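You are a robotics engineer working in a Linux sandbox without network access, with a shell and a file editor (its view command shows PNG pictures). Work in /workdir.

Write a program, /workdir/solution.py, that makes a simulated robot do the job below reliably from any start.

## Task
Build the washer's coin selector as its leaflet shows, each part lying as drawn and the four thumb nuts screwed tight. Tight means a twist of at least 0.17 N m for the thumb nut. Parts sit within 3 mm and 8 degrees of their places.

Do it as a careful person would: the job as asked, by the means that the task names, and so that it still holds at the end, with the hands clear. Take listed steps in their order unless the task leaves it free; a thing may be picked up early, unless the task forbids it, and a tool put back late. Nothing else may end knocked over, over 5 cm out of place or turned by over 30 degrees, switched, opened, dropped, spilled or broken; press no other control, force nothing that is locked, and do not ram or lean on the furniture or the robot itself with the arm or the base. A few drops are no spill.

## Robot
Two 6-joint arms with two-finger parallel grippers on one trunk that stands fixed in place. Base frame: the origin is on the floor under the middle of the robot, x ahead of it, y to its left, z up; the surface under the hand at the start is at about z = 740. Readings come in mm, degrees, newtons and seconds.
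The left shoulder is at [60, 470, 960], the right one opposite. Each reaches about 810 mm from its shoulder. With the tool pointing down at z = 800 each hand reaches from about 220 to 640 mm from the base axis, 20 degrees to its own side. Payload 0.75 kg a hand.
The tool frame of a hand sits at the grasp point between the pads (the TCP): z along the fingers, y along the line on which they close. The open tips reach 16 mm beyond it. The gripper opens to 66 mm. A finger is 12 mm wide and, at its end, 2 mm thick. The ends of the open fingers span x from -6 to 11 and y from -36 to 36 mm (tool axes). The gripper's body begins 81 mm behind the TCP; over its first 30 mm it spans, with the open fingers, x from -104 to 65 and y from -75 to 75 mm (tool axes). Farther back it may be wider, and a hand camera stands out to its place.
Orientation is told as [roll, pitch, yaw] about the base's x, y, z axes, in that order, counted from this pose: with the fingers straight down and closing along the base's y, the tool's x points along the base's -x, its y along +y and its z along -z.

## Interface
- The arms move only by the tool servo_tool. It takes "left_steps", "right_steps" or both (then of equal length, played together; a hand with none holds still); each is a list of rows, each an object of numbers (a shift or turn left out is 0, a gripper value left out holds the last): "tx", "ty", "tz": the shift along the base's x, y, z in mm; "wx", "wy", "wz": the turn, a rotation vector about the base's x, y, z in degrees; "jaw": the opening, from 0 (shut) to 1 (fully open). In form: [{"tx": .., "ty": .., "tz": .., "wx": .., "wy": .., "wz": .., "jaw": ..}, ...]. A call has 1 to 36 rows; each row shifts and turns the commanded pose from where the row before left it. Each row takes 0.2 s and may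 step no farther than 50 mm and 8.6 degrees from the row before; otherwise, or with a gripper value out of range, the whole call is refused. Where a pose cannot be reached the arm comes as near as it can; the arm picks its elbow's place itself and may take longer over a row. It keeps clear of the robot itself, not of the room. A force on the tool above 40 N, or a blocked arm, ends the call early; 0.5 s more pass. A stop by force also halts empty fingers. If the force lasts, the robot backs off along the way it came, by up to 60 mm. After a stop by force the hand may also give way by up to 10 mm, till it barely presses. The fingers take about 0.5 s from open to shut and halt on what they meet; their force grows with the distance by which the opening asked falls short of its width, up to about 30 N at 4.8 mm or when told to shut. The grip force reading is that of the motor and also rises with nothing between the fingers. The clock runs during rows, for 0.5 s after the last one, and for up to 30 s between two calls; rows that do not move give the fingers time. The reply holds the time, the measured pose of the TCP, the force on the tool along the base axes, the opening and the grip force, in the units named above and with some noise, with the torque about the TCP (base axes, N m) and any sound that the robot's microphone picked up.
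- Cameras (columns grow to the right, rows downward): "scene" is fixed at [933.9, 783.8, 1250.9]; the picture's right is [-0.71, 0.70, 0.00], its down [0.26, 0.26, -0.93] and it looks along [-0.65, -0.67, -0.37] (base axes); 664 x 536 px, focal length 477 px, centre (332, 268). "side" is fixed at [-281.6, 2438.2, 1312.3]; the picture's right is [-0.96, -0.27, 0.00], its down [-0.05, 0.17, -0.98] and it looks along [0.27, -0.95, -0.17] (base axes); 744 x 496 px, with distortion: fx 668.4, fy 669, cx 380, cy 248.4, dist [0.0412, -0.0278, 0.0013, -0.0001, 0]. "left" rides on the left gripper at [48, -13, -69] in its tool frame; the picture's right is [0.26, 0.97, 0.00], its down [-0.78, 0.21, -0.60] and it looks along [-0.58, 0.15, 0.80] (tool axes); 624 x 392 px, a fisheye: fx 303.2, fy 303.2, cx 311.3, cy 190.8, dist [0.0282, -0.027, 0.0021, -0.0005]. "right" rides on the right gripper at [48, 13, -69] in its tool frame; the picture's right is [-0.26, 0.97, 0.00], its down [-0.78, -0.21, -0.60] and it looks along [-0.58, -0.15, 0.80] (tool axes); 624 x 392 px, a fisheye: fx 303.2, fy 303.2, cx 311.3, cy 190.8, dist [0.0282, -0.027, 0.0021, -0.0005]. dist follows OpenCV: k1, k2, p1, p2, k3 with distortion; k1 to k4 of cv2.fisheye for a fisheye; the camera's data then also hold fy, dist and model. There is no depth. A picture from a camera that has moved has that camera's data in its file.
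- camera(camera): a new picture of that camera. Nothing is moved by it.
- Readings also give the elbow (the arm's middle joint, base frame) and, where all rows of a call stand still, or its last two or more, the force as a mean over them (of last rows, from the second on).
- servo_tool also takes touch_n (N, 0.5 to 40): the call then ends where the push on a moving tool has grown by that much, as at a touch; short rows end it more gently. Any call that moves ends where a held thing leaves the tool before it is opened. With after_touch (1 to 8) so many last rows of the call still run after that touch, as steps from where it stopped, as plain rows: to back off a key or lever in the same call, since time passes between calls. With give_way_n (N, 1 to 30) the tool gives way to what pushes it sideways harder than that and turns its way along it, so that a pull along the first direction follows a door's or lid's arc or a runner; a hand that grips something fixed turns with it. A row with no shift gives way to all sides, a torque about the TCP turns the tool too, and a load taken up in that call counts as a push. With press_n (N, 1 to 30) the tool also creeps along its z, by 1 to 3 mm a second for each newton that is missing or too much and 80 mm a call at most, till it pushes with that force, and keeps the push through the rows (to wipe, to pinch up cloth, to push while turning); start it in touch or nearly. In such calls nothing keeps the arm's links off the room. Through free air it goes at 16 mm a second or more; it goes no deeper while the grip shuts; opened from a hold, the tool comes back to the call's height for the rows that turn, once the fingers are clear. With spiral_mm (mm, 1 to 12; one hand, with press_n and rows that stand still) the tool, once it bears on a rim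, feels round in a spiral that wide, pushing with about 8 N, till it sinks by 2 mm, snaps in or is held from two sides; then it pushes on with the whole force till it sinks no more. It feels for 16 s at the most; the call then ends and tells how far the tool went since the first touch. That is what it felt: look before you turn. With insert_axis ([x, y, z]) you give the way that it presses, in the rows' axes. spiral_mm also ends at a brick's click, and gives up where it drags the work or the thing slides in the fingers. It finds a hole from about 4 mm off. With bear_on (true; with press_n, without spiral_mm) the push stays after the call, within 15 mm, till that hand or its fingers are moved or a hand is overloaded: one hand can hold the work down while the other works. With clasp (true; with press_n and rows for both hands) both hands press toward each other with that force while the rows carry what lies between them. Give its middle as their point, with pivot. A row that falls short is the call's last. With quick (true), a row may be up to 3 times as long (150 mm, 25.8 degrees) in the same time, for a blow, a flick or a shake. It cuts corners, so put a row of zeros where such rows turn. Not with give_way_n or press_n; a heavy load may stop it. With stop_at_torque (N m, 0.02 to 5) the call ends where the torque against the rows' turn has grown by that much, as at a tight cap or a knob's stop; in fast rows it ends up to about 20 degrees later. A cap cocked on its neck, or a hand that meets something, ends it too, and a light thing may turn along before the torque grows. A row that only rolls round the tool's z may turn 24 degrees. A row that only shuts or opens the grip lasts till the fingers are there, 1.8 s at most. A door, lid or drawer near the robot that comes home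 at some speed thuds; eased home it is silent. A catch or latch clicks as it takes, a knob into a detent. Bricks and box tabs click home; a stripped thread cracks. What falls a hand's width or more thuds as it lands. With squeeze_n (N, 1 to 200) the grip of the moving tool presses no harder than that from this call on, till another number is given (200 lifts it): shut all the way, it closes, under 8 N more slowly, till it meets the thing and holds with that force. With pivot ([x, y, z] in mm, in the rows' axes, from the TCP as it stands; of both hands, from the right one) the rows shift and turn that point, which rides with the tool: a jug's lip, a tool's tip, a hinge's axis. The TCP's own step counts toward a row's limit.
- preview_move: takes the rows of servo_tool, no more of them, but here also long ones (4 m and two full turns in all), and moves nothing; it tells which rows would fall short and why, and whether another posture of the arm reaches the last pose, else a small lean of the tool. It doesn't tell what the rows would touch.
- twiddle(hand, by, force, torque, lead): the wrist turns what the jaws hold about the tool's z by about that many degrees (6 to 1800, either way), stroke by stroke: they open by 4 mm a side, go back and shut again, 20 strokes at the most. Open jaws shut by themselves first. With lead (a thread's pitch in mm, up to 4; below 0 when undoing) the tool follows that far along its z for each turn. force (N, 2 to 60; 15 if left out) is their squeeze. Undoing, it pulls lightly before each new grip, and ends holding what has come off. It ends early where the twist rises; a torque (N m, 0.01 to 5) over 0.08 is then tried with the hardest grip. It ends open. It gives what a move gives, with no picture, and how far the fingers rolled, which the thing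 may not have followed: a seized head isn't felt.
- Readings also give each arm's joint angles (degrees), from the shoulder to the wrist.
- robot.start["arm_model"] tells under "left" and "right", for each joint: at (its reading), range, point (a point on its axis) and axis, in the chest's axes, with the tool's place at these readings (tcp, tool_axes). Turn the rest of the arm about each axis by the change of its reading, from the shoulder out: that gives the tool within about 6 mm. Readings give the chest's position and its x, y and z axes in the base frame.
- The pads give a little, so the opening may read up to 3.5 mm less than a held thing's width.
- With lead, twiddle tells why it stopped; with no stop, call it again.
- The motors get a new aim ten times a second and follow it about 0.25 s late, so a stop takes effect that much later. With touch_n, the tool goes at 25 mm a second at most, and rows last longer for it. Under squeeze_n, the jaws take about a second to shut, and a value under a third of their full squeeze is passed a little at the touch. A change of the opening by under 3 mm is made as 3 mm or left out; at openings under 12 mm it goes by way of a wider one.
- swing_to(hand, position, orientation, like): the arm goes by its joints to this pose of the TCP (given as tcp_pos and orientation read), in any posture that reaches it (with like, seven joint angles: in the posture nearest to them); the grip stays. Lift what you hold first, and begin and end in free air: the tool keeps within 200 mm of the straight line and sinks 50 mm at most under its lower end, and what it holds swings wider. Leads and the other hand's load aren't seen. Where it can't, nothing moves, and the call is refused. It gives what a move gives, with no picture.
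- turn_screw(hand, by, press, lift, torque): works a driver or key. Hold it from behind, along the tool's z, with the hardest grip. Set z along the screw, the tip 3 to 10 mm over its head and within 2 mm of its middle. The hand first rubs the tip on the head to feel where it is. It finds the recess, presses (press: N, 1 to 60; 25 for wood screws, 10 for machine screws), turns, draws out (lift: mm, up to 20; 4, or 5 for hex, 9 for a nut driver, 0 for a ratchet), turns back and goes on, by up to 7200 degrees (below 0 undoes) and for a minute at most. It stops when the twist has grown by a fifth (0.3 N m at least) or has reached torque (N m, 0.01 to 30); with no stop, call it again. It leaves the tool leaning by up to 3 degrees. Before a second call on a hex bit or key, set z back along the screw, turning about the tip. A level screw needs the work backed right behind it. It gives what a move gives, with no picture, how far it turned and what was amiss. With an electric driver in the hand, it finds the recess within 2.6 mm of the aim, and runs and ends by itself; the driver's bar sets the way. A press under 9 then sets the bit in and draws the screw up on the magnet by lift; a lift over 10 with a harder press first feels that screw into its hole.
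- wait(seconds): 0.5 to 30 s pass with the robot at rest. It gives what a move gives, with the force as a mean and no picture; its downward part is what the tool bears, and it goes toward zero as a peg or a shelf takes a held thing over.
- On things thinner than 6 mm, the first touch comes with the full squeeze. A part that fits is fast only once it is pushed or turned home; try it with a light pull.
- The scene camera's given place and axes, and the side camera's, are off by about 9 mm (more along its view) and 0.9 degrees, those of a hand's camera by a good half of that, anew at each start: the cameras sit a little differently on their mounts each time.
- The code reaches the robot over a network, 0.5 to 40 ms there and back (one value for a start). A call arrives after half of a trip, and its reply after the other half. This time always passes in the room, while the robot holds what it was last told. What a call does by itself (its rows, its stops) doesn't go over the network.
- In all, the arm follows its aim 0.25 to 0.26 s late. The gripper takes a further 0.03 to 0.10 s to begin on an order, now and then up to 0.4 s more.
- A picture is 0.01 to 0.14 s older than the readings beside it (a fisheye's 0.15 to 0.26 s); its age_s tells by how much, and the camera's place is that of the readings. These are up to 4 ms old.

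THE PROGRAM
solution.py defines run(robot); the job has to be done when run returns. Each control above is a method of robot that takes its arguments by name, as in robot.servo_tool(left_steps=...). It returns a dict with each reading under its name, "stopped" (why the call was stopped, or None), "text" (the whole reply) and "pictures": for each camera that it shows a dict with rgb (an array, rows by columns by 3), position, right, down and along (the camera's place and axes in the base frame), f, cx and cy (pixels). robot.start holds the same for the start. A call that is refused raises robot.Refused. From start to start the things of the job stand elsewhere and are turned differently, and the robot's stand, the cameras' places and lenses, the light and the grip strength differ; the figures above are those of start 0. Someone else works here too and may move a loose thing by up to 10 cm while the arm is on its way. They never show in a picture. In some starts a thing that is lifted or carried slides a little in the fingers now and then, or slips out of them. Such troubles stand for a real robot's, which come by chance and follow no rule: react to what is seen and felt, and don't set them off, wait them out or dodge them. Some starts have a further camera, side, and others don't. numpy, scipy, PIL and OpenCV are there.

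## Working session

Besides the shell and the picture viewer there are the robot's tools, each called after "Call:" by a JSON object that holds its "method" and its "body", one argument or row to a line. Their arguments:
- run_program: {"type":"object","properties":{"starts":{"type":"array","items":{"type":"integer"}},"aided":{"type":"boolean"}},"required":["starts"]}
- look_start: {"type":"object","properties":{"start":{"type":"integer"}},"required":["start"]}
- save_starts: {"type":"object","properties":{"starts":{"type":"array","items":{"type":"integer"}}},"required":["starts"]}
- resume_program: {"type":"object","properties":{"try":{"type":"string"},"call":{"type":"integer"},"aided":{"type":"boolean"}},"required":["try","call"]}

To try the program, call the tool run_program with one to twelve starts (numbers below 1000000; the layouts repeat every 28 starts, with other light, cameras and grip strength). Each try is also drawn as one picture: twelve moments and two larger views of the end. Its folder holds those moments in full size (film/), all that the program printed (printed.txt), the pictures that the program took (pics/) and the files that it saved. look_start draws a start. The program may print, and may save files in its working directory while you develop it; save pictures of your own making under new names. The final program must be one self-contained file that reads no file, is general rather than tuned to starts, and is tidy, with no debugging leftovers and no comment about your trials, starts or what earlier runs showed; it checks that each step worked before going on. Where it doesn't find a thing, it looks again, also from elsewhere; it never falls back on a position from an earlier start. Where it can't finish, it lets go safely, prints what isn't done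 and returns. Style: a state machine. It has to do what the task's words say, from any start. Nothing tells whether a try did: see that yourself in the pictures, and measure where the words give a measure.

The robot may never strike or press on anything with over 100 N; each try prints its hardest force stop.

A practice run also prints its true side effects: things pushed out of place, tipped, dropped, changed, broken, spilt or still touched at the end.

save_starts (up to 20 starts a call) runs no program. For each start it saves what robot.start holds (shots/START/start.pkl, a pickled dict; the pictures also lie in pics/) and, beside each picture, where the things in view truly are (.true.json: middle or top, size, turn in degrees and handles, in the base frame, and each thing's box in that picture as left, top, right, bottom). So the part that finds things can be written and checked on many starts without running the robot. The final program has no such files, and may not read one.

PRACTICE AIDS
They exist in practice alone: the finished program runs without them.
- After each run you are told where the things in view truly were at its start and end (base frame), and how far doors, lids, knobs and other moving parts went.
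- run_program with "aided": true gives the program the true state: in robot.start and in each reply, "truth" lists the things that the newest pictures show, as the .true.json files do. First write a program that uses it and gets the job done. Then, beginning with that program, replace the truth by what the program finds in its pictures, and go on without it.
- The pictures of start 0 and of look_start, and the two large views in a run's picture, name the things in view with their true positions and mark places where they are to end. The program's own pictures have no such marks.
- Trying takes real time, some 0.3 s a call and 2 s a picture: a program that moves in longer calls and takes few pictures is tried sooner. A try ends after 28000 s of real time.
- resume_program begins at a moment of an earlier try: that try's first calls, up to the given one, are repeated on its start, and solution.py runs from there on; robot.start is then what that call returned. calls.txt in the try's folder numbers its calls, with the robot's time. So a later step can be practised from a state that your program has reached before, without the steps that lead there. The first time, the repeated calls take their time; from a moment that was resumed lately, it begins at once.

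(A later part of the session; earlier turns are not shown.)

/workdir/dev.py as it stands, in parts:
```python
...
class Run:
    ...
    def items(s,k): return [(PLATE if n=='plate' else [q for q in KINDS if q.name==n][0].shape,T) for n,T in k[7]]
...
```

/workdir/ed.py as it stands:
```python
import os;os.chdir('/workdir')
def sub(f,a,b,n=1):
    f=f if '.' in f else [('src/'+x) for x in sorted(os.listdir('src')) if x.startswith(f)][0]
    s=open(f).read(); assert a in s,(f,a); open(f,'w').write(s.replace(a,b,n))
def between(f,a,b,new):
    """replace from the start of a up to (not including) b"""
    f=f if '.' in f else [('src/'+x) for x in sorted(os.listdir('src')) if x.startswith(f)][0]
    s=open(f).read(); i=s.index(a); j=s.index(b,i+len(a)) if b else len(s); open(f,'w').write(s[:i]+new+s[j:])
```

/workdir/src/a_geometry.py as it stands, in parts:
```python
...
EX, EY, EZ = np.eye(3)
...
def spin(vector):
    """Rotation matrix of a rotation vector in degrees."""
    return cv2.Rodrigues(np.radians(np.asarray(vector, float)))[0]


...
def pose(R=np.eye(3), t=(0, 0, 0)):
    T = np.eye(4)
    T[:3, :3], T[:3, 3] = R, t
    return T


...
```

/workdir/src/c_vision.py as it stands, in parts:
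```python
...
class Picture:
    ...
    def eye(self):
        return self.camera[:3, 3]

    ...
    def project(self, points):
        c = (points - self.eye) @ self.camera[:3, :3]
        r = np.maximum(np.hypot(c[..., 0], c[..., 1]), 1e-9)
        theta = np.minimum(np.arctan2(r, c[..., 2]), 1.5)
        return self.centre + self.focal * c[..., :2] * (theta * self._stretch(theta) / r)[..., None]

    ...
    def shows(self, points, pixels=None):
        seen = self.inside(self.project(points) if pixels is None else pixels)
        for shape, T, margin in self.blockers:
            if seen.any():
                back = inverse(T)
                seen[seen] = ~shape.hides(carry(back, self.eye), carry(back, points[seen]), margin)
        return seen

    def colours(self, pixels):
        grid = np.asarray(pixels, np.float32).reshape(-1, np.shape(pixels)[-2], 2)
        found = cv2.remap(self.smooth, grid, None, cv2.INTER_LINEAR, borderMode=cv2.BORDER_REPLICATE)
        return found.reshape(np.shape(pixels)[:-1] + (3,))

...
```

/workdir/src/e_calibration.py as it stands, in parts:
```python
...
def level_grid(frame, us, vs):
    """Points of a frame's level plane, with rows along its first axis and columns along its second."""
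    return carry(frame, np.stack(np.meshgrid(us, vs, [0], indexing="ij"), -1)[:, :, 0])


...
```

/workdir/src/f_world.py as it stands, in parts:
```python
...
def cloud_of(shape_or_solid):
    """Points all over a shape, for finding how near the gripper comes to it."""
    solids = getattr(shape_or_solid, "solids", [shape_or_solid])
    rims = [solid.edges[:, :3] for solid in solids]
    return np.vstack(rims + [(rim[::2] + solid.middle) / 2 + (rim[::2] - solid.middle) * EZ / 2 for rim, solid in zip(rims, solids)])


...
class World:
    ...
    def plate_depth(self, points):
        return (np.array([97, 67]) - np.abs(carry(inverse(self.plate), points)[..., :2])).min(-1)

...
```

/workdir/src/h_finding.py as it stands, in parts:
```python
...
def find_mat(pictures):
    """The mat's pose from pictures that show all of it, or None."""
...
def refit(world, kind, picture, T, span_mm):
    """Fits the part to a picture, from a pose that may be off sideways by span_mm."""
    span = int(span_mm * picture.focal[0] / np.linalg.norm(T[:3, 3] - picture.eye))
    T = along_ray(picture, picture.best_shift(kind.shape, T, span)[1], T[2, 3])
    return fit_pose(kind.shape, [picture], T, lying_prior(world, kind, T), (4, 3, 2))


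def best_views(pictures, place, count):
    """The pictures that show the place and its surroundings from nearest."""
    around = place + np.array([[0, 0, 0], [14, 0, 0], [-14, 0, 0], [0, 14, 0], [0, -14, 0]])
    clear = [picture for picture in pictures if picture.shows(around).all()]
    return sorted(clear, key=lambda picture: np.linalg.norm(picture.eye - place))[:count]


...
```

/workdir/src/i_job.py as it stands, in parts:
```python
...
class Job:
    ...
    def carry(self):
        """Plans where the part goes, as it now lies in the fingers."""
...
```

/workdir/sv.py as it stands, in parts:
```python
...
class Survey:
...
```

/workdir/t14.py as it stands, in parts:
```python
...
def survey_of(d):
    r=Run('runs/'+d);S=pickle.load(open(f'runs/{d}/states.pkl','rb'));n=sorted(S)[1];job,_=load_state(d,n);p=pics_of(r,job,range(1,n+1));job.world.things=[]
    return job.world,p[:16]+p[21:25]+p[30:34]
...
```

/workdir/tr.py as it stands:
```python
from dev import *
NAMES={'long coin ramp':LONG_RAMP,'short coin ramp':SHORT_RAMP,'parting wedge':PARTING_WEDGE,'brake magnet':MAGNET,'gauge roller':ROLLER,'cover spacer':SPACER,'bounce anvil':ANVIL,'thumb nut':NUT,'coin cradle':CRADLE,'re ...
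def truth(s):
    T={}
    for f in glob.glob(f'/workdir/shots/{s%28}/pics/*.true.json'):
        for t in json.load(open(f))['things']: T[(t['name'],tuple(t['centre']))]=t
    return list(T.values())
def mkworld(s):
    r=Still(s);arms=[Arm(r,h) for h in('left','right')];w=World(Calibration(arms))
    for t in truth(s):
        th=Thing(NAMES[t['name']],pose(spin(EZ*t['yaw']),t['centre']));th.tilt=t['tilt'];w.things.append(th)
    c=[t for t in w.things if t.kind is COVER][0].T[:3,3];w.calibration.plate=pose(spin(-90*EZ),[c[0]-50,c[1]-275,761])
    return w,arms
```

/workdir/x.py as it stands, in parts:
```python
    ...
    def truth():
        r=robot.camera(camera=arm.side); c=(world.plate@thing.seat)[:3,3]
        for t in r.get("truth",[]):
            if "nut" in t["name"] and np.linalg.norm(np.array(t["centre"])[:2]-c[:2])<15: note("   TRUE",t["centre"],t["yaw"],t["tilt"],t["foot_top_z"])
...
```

```bash
cd /workdir && cat > t17.py <<'EOF'
"""hue/sat per kind in survey pictures, raw and balanced on the mat"""
from t14 import *
import collections
dev.note=lambda *a:0
def load(d):
    if d.startswith('017'):
        from sv import Survey
        s=Survey(int(d[9:]));w,pics=s.world,s.pics;w.mat=find_mat(pics)
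        return w,pics
    return survey_of(d)
def hsv(c):
    h=cv2.cvtColor(np.float32(c).reshape(1,-1,3)/255,cv2.COLOR_RGB2HSV)[0];h[:,0]=(h[:,0]+90)%360-90;return h
def one(d):
    w,pics=load(d);out=[];mats={}
    for side in ('left','right'):
        ps=[p for p in pics if (p.eye[1]>0)==(side=='left') and abs(p.eye[1])>60];pts=level_grid(w.mat,np.arange(-420,421,15.),np.arange(-150,151,15.)).reshape(-1,3);pts=pts[w.plate_depth(pts)<-10]
        c=np.vstack([p.colours(p.project(pts[p.shows(pts)&(np.linalg.norm(pts-p.eye,axis=1)<330)])) for p in ps]);m=np.median(c/c.sum(1,keepdims=True),axis=0)*3
        pp=level_grid(w.plate,np.arange(-70,71,7.),np.arange(-40,41,7.)).reshape(-1,3)
        c=np.vstack([p.colours(p.project(pp[p.shows(pp)])) for p in pics if (p.eye[1]>0)==(side=='left') and p.shows(pp).any()]);g=np.median(c/c.sum(1,keepdims=True),axis=0)*3
        mats[side]=(m,g)
    for t in truth(int(d.split('start')[1])):
        k=NAMES[t['name']]
        if t['tilt']>3: continue
        for p in best_views(pics,np.array(t['centre']),2):
            T=pose(spin(EZ*t['yaw']),t['centre']);f=refit(w,k,p,T,12)
            if f.score<.45: continue
            inner=carry(f.T,np.vstack([(cloud_of(s)[::3]-s.middle)*.7+s.middle for s in k.shape.solids]));inner=inner[p.shows(inner)]
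            if len(inner)>5: out.append((k.name,p.colours(p.project(inner)),mats['left' if p.eye[1]>0 else 'right']))
    return d,mats,out
if __name__=='__main__':
    with Pool(2) as P: R=P.map(one,[os.path.basename(d) for a in ('017','020') for d in sorted(glob.glob('runs/'+a+'*'))],1)
    pickle.dump(R,open('tints.pkl','wb'))
    for d,m,_ in R: print(d,*[f"{s[0]} mat{m[s][0]} plate{m[s][1]}" for s in m])
EOF
python3 t17.py && python3 - <<'EOF'
import pickle,numpy as np,cv2,collections
np.set_printoptions(precision=2,suppress=True,linewidth=200)
R=pickle.load(open('/workdir/tints.pkl','rb'))
M=np.mean([m[s][0]/m[s][1] for _,m,_ in R for s in m],axis=0);print('mat/plate',M)
def hsv(c):
    h=cv2.cvtColor(np.float32(np.clip(c,0,255)).reshape(1,-1,3)/255,cv2.COLOR_RGB2HSV)[0];h[:,0]=(h[:,0]+90)%360-90;return h
K=collections.defaultdict(list)
for _,_,out in R:
    for k,c,(m,g) in out: K[k].append([np.median(hsv(c),0),np.median(hsv(c*M/m),0)])
for k,v in K.items():
    v=np.array(v);print(f'{k:11s}',len(v),*[f"| {n} h{np.percentile(v[:,i,0],[2,10,90,98]).round()} s{np.percentile(v[:,i,1],[2,10,90,98])}" for i,n in enumerate(('raw','bal'))])
EOF
```

```text
multiprocessing.pool.RemoteTraceback: 
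"""
Traceback (most recent call last):
  File "/workdir/t17.py", line 17, in one
    c=np.vstack([p.colours(p.project(pts[p.shows(pts)&(np.linalg.norm(pts-p.eye,axis=1)<330)])) for p in ps]);m=np.median(c/c.sum(1,keepdims=True),axis=0)*3
                 ~~~~~~~~~^^^^^^^^^^^^^^^^^^^^^^^^^^^^^^^^^^^^^^^^^^^^^^^^^^^^^^^^^^^^^^^^^^^^^
  File "/workdir/src/c_vision.py", line 60, in colours
    grid = np.asarray(pixels, np.float32).reshape(-1, np.shape(pixels)[-2], 2)
ValueError: cannot reshape array of size 0 into shape (0,2)
"""

The above exception was the direct cause of the following exception:

Traceback (most recent call last):
  File "/workdir/t17.py", line 31, in <module>
    with Pool(2) as P: R=P.map(one,[os.path.basename(d) for a in ('017','020') for d in sorted(glob.glob('runs/'+a+'*'))],1)
                         ~~~~~^^^^^^^^^^^^^^^^^^^^^^^^^^^^^^^^^^^^^^^^^^^^^^^^^^^^^^^^^^^^^^^^^^^^^^^^^^^^^^^^^^^^^^^^^^^^^^
ValueError: cannot reshape array of size 0 into shape (0,2)
```

```bash
cd /workdir && python3 - <<'EOF'
from ed import *
sub('c','''        grid = np.asarray(pixels, np.float32).reshape(-1, np.shape(pixels)[-2], 2)
''','''        if not np.size(pixels):
            return np.zeros((0, 3))
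        grid = np.asarray(pixels, np.float32).reshape(-1, np.shape(pixels)[-2], 2)
''')
EOF
cat > t18.py <<'EOF'
import pickle,numpy as np,cv2,collections
np.set_printoptions(precision=2,suppress=True,linewidth=200)
R=pickle.load(open('/workdir/tints.pkl','rb'))
M=np.mean([m[s][0] for _,m,_ in R for s in m],axis=0);print('mat',M)
def hsv(c):
    h=cv2.cvtColor(np.float32(np.clip(c,0,255)).reshape(1,-1,3)/255,cv2.COLOR_RGB2HSV)[0];h[:,0]=(h[:,0]+90)%360-90;return h
K=collections.defaultdict(list)
for _,_,out in R:
    for k,c,(m,g) in out: K[k].append([np.median(hsv(c),0),np.median(hsv(c*M/m),0)])
for k,v in K.items():
    v=np.array(v);print(f'{k:11s}',len(v),*[f"| {n} h{np.percentile(v[:,i,0],[2,10,90,98]).round()} s{np.percentile(v[:,i,1],[2,10,90,98])}" for i,n in enumerate(('raw','bal'))])
EOF
python3 t17.py && python3 t18.py
```

```text
017_start0 l mat[0.91 1.17 0.92] plate[1.04 1.   0.96] r mat[0.98 1.17 0.85] plate[1.12 0.99 0.89]
017_start1 l mat[0.87 1.13 1.  ] plate[1.02 0.99 0.99] r mat[0.85 1.13 1.03] plate[1. 1. 1.]
017_start14 l mat[0.86 1.16 0.98] plate[1.01 1.   0.99] r mat[0.89 1.15 0.97] plate[1.02 1.   0.98]
017_start18 l mat[0.84 1.16 1.  ] plate[0.98 1.   1.02] r mat[0.87 1.17 0.96] plate[1.02 1.   0.98]
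017_start2 l mat[0.92 1.17 0.91] plate[1.05 1.01 0.94] r mat[0.92 1.18 0.91] plate[1.03 1.   0.97]
017_start22 l mat[0.83 1.16 1.02] plate[0.98 1.01 1.01] r mat[0.88 1.15 0.97] plate[1. 1. 1.]
017_start4 l mat[0.91 1.14 0.95] plate[1.02 1.   0.98] r mat[0.88 1.17 0.95] plate[1. 1. 1.]
017_start9 l mat[0.93 1.15 0.93] plate[1.05 1.   0.95] r mat[0.91 1.17 0.93] plate[1.06 0.99 0.95]
020_start13 l mat[0.93 1.12 0.95] plate[1.04 0.99 0.97] r mat[0.9  1.15 0.97] plate[1.02 1.   0.98]
020_start16 l mat[0.88 1.09 1.03] plate[0.97 1.01 1.02] r mat[0.85 1.14 1.02] plate[1.01 1.   1.  ]
020_start19 l mat[0.89 1.14 0.96] plate[0.99 1.01 1.  ] r mat[0.94 1.18 0.89] plate[1.07 1.   0.93]
020_start27 l mat[0.95 1.14 0.91] plate[1.07 0.99 0.94] r mat[0.9  1.16 0.95] plate[1.02 1.   0.98]
020_start5 l mat[0.93 1.17 0.9 ] plate[1.05 1.01 0.94] r mat[0.94 1.16 0.91] plate[1.04 1.   0.95]
mat [0.9  1.15 0.95]
short ramp  25 | raw h[29. 33. 49. 60.] s[0.06 0.19 0.82 0.83] | bal h[17. 32. 50. 72.] s[0.03 0.23 0.8  0.82]
wedge       24 | raw h[ 5.  6. 14. 21.] s[0.23 0.47 0.8  0.82] | bal h[ 6.  6. 14. 21.] s[0.24 0.43 0.82 0.84]
magnet      24 | raw h[-46. -30.  26.  27.] s[0.05 0.07 0.22 0.28] | bal h[ 9. 10. 24. 29.] s[0.1  0.11 0.17 0.18]
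roller      24 | raw h[29. 33. 55. 75.] s[0.   0.01 0.11 0.15] | bal h[-17.   7. 230. 233.] s[0.02 0.03 0.1  0.14]
anvil       25 | raw h[23. 25. 46. 75.] s[0.01 0.08 0.48 0.59] | bal h[11. 24. 45. 68.] s[0.02 0.1  0.5  0.55]
cradle      24 | raw h[200. 203. 217. 218.] s[0.3  0.39 0.6  0.63] | bal h[195. 200. 218. 220.] s[0.31 0.4  0.61 0.62]
lever       22 | raw h[114. 117. 138. 141.] s[0.18 0.27 0.53 0.56] | bal h[118. 123. 133. 138.] s[0.19 0.25 0.5  0.54]
switch      26 | raw h[-16.   0.  24.  26.] s[0.06 0.09 0.31 0.37] | bal h[12. 14. 25. 34.] s[0.1  0.16 0.28 0.3 ]
cover       26 | raw h[-6.  0. 26. 27.] s[0.06 0.07 0.28 0.32] | bal h[17. 18. 30. 49.] s[0.16 0.17 0.23 0.26]
spacer      94 | raw h[42. 45. 55. 57.] s[0.35 0.45 0.83 0.87] | bal h[41. 45. 56. 59.] s[0.34 0.45 0.84 0.86]
nut         50 | raw h[ 33.  35.  65. 134.] s[0.04 0.06 0.88 0.89] | bal h[ 34.  35.  68. 205.] s[0.05 0.12 0.88 0.89]
long ramp   24 | raw h[32. 33. 58. 80.] s[0.05 0.24 0.88 0.88] | bal h[ 31.  33.  58. 137.] s[0.06 0.27 0.88 0.89]
```

```bash
cd /workdir && python3 - <<'EOF'
from tr import *
for s in range(28):
    T=truth(s);c=[t for t in T if t['name']=='selector cover'][0]['centre'];P=np.array([c[0]-55,c[1]-275]);out=[]
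    for t in T:
        v=t['centre'][0]-P[0]+35;u=-(t['centre'][1]-P[1]);depth=min(450-abs(u),170-abs(v))
        if t['tilt']>1 or (depth<6 and depth>-25): out.append(f"{NAMES[t['name']].name} T{t['tilt']:.0f} d{depth:.0f}{'far' if v>0 and 170-abs(v)<450-abs(u) else 'near' if 170-abs(v)<450-abs(u) else 'side'} z{t['centre'][2]:.0f}")
    print(s,'; '.join(out))
EOF
sed -n '/^\[26[0-9]\]/,/^\[292\]/p' runs/020_start13/notes.txt | grep -v "==" | cut -c1-150 | head -24; grep -n -A3 "slid?" runs/020_start5/notes.txt | cut -c1-170 | head -20
```

```text
0 long ramp T18 d-2far z757
1 cradle T90 d-14far z751
2 wedge T90 d-20far z746; spacer T0 d-22far z748
3 short ramp T90 d-10side z746; cradle T34 d-12far z750
4 spacer T90 d-14side z746; nut T20 d-12far z748
5 cradle T0 d-14far z747
6 short ramp T0 d5side z758
7 wedge T90 d-16far z746
8 spacer T90 d-12side z746
9 magnet T17 d2far z758; roller T90 d-15far z749
10 long ramp T0 d-24far z747
11 magnet T0 d-22far z747; cradle T90 d-21far z751
12 long ramp T19 d-2far z756; wedge T26 d-11far z752
13 cradle T0 d-23far z747
14 lever T90 d-13far z749; spacer T90 d-8side z746
15 long ramp T11 d-22far z753
16 wedge T0 d-18far z747
17 magnet T0 d-13far z747; switch T90 d-22far z749; spacer T90 d-13side z746
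18 
19 
20 nut T0 d-24far z746; nut T0 d-19far z746
21 long ramp T19 d-6far z755; magnet T0 d-13far z747; lever T31 d-2side z757
22 lever T90 d-12far z749; spacer T90 d-10side z746
23 wedge T0 d-11far z747
24 magnet T0 d-20far z747; anvil T17 d2side z758
25 
26 spacer T0 d-13far z748
27 spacer T0 d-10far z748
[265]   found anvil 0.50 [ 525.73 -374.03  758.4 ] tilt 2.31
[265]   plan anvil right cost 3.35 seat leans 15.17 14.98 width 14 [ 525.73 -374.03  758.4 ]
[267]   seen 0.52 [-63.57 -62.35  -4.71   3.08  -2.6    2.15]
[267]   plan anvil right cost 15.87 relay leans 40.09 37.20 width 14 [ 528.81 -376.63  760.55]
[269]   seen 0.54 [62.1  64.56  3.22 -2.45  1.91 -2.08]
[269]   plan anvil right cost 3.33 seat leans 15.00 15.39 width 14 [ 526.36 -374.72  758.47]
[271]   seen 0.54 [66.38 59.85 -1.83  1.94 -2.38  4.5 ]
[271]   plan anvil right cost 16.03 relay leans 40.04 38.30 width 14 [ 528.3  -377.09  762.98]
[273]   seen 0.55 [-67.18 -59.22   1.76  -1.59   1.52  -5.15]
[273]   plan anvil right cost 3.33 seat leans 15.03 15.23 width 14 [ 526.7  -375.57  757.83]
[275]   seen 0.61 [-95.9    2.58 -69.3    2.23  -1.58   2.17]
[275]   plan anvil right cost 16.50 relay leans 35.03 44.93 width 14 [ 528.93 -377.15  760.  ]
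[277]   seen 0.59 [95.14 -3.32 70.43 -3.34  4.3  -0.46]
[277]   plan anvil right cost 3.38 seat leans 15.00 14.33 width 14 [ 525.58 -372.85  759.54]
[279]   seen 0.64 [-62.62 -62.54  -1.36   3.09  -4.24   1.04]
[279]   plan anvil right cost 15.86 relay leans 40.02 37.22 width 14 [ 528.67 -377.1   760.58]
[281]   seen 0.56 [62.96 63.78  1.04 -2.36  2.44 -2.43]
[281]   plan anvil right cost 3.33 seat leans 15.01 15.44 width 14 [ 526.31 -374.66  758.15]
[283]   seen 0.61 [ 3.98 95.21 69.45  2.41 -2.34  2.39]
[283]   plan anvil right cost 16.54 relay leans 35.03 44.98 width 14 [ 528.72 -376.99  760.53]
[285]   seen 0.60 [  1.33  98.62 -66.13  -3.55   3.84  -1.18]
[285]   plan anvil right cost 3.38 seat leans 15.00 14.31 width 14 [ 525.16 -373.16  759.35]
[287]   seen 0.57 [ 3.11 96.03 69.58  3.73 -3.96  0.73]
[287]   plan anvil right cost 16.67 relay leans 35.01 45.44 width 14 [ 528.89 -377.12  760.08]
171:[218]   slid? 0.49 0.75 [-0.65 -2.81  0.15  2.18  0.04 -1.16]
172-[218]   load 0.75 0.55 [0. 0. 0. 0. 0. 0.] [ 3.4   0.04 15.92]
173-[218] == carry anvil right
174-[218] == insert anvil right
--
181:[227]   slid? 0.47 0.59 [ 1.56 -4.01  0.76  3.29  0.9  -5.65]
182-[227]   load 0.47 0.25 [ 1.1   2.41  0.56  1.2   0.53 -1.71] [ 4.6   0.57 14.21]
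183-[227]   sight 0.62 344 [-0.01  0.08 -0.06  0.07  0.21  0.07]
184-[230]   down [-0.33  0.01 -0.07  0.52 -0.94 -1.59] trim [ 0.11 -0.42  0.59 -0.28 -0.38  0.27]
185:[230]   slid? 0.44 0.48 [ 1.61 22.89  0.31 -3.97 -0.78  3.05]
186-[230]   load 0.44 0.32 [ 0.63 -3.69  0.45 -0.31  0.29 -0.18] [ 3.09  0.34 15.74]
187-[230]   sight 0.64 317 [ 0.07  0.27 -0.01 -0.07 -0.1  -0.02]
188-[233]   down [ 0.03  0.06 -0.11 -0.65  0.65  0.57] trim [ 0.06 -0.42  0.67 -0.32 -0.5   0.2 ]
--
207:[250]   slid? 0.48 0.63 [ 1.16 -3.93  0.17  3.15  1.16 -5.88]
208-[250]   load 0.63 0.36 [0. 0. 0. 0. 0. 0.] [ 6.55  1.2  10.04]
209-[250]   sight 0.60 348 [-0.05  0.04 -0.02 -0.08 -0.11 -0.02]
210-[253]   down [ 0.03 -0.29  0.    3.06 -0.11  4.7 ] trim [ 0.08 -0.13  0.66  0.03 -0.43  0.17]
--
260:[298]   slid? 0.44 0.72 [ 2.97 -9.72 -1.12 -2.3  -0.2  -0.3 ]
```

```bash
cd /workdir && wc -l src/*.py && cat x.py
```

```text
   250 src/a_geometry.py
   172 src/b_models.py
   171 src/c_vision.py
   269 src/d_arm.py
   119 src/e_calibration.py
   173 src/f_world.py
   326 src/g_plans.py
   219 src/h_finding.py
   397 src/i_job.py
  2096 total
LIMIT=564+170
RESUME=('026_start27',564)
def resumed(job, robot):
    world = job.world
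    thing=job.thing; job.stroke=plan_stroke(world,job.arms,thing); arm=job.stroke.arm; job.height=2; job.turns=0
    arm.take_in(robot.start); arm.command=None; arm.relax(); arm.rise(15)
    def tell(*tag):
        r=arm.reply; s=arm.side; c=world.pose_of(thing)[:3,3]
        note(*tag, "tq", r[s+"_wrist_torque"][2], "about nut", r[s+"_wrist_torque"][2]+np.cross((arm.tool[:3,3]-c)/1000,r[s+"_force"])[2], "F", r[s+"_force"], "open", arm.opening)
    def truth():
        r=robot.camera(camera=arm.side); c=(world.plate@thing.seat)[:3,3]
        for t in r.get("truth",[]):
            if "nut" in t["name"] and np.linalg.norm(np.array(t["centre"])[:2]-c[:2])<15: note("   TRUE",t["centre"],t["yaw"],t["tilt"],t["foot_top_z"])
    def grip(dz=0.0, x=3.3, turn=-120):
        c=world.pose_of(thing)[:3,3]
        T=turned(world.plate@job.stroke.tool, turn*EZ, c); T=shifted(T,(1+dz)*EZ+(3.3-x)*T[:3,0])
        job.go(arm,shifted(T,14*EZ),42)
        for _ in range(2): job.come_down(T)
        arm.shut(); tell("shut", step_between(T,arm.tool)[3:]); return c
    for dz,step,tq in ((0,1,.14),(0,4,.16),(-2.5,1,.16),(-2.5,4,.18),(2.5,1,.14)):
        c=grip(dz)
        went=arm.screw(c,40,step,tq); tell("try",dz,step,tq,went); truth()
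        arm.set_opening(42)
    c=grip(-2)
    for k in range(18):
        arm.screw(c,2.5,1.25,3.0); tell("inc")
    truth(); arm.set_opening(42)
    for tq in (0.17,0.3):
        grip(-1.5,1.5); arm.set_opening(34)
        r=robot.twiddle(hand=arm.side,by=90,force=20,torque=tq,lead=1.0); arm.take_in(r); arm.command=None; tell("twiddle"); truth()
        arm.set_opening(42)
    arm.rise(30)
```

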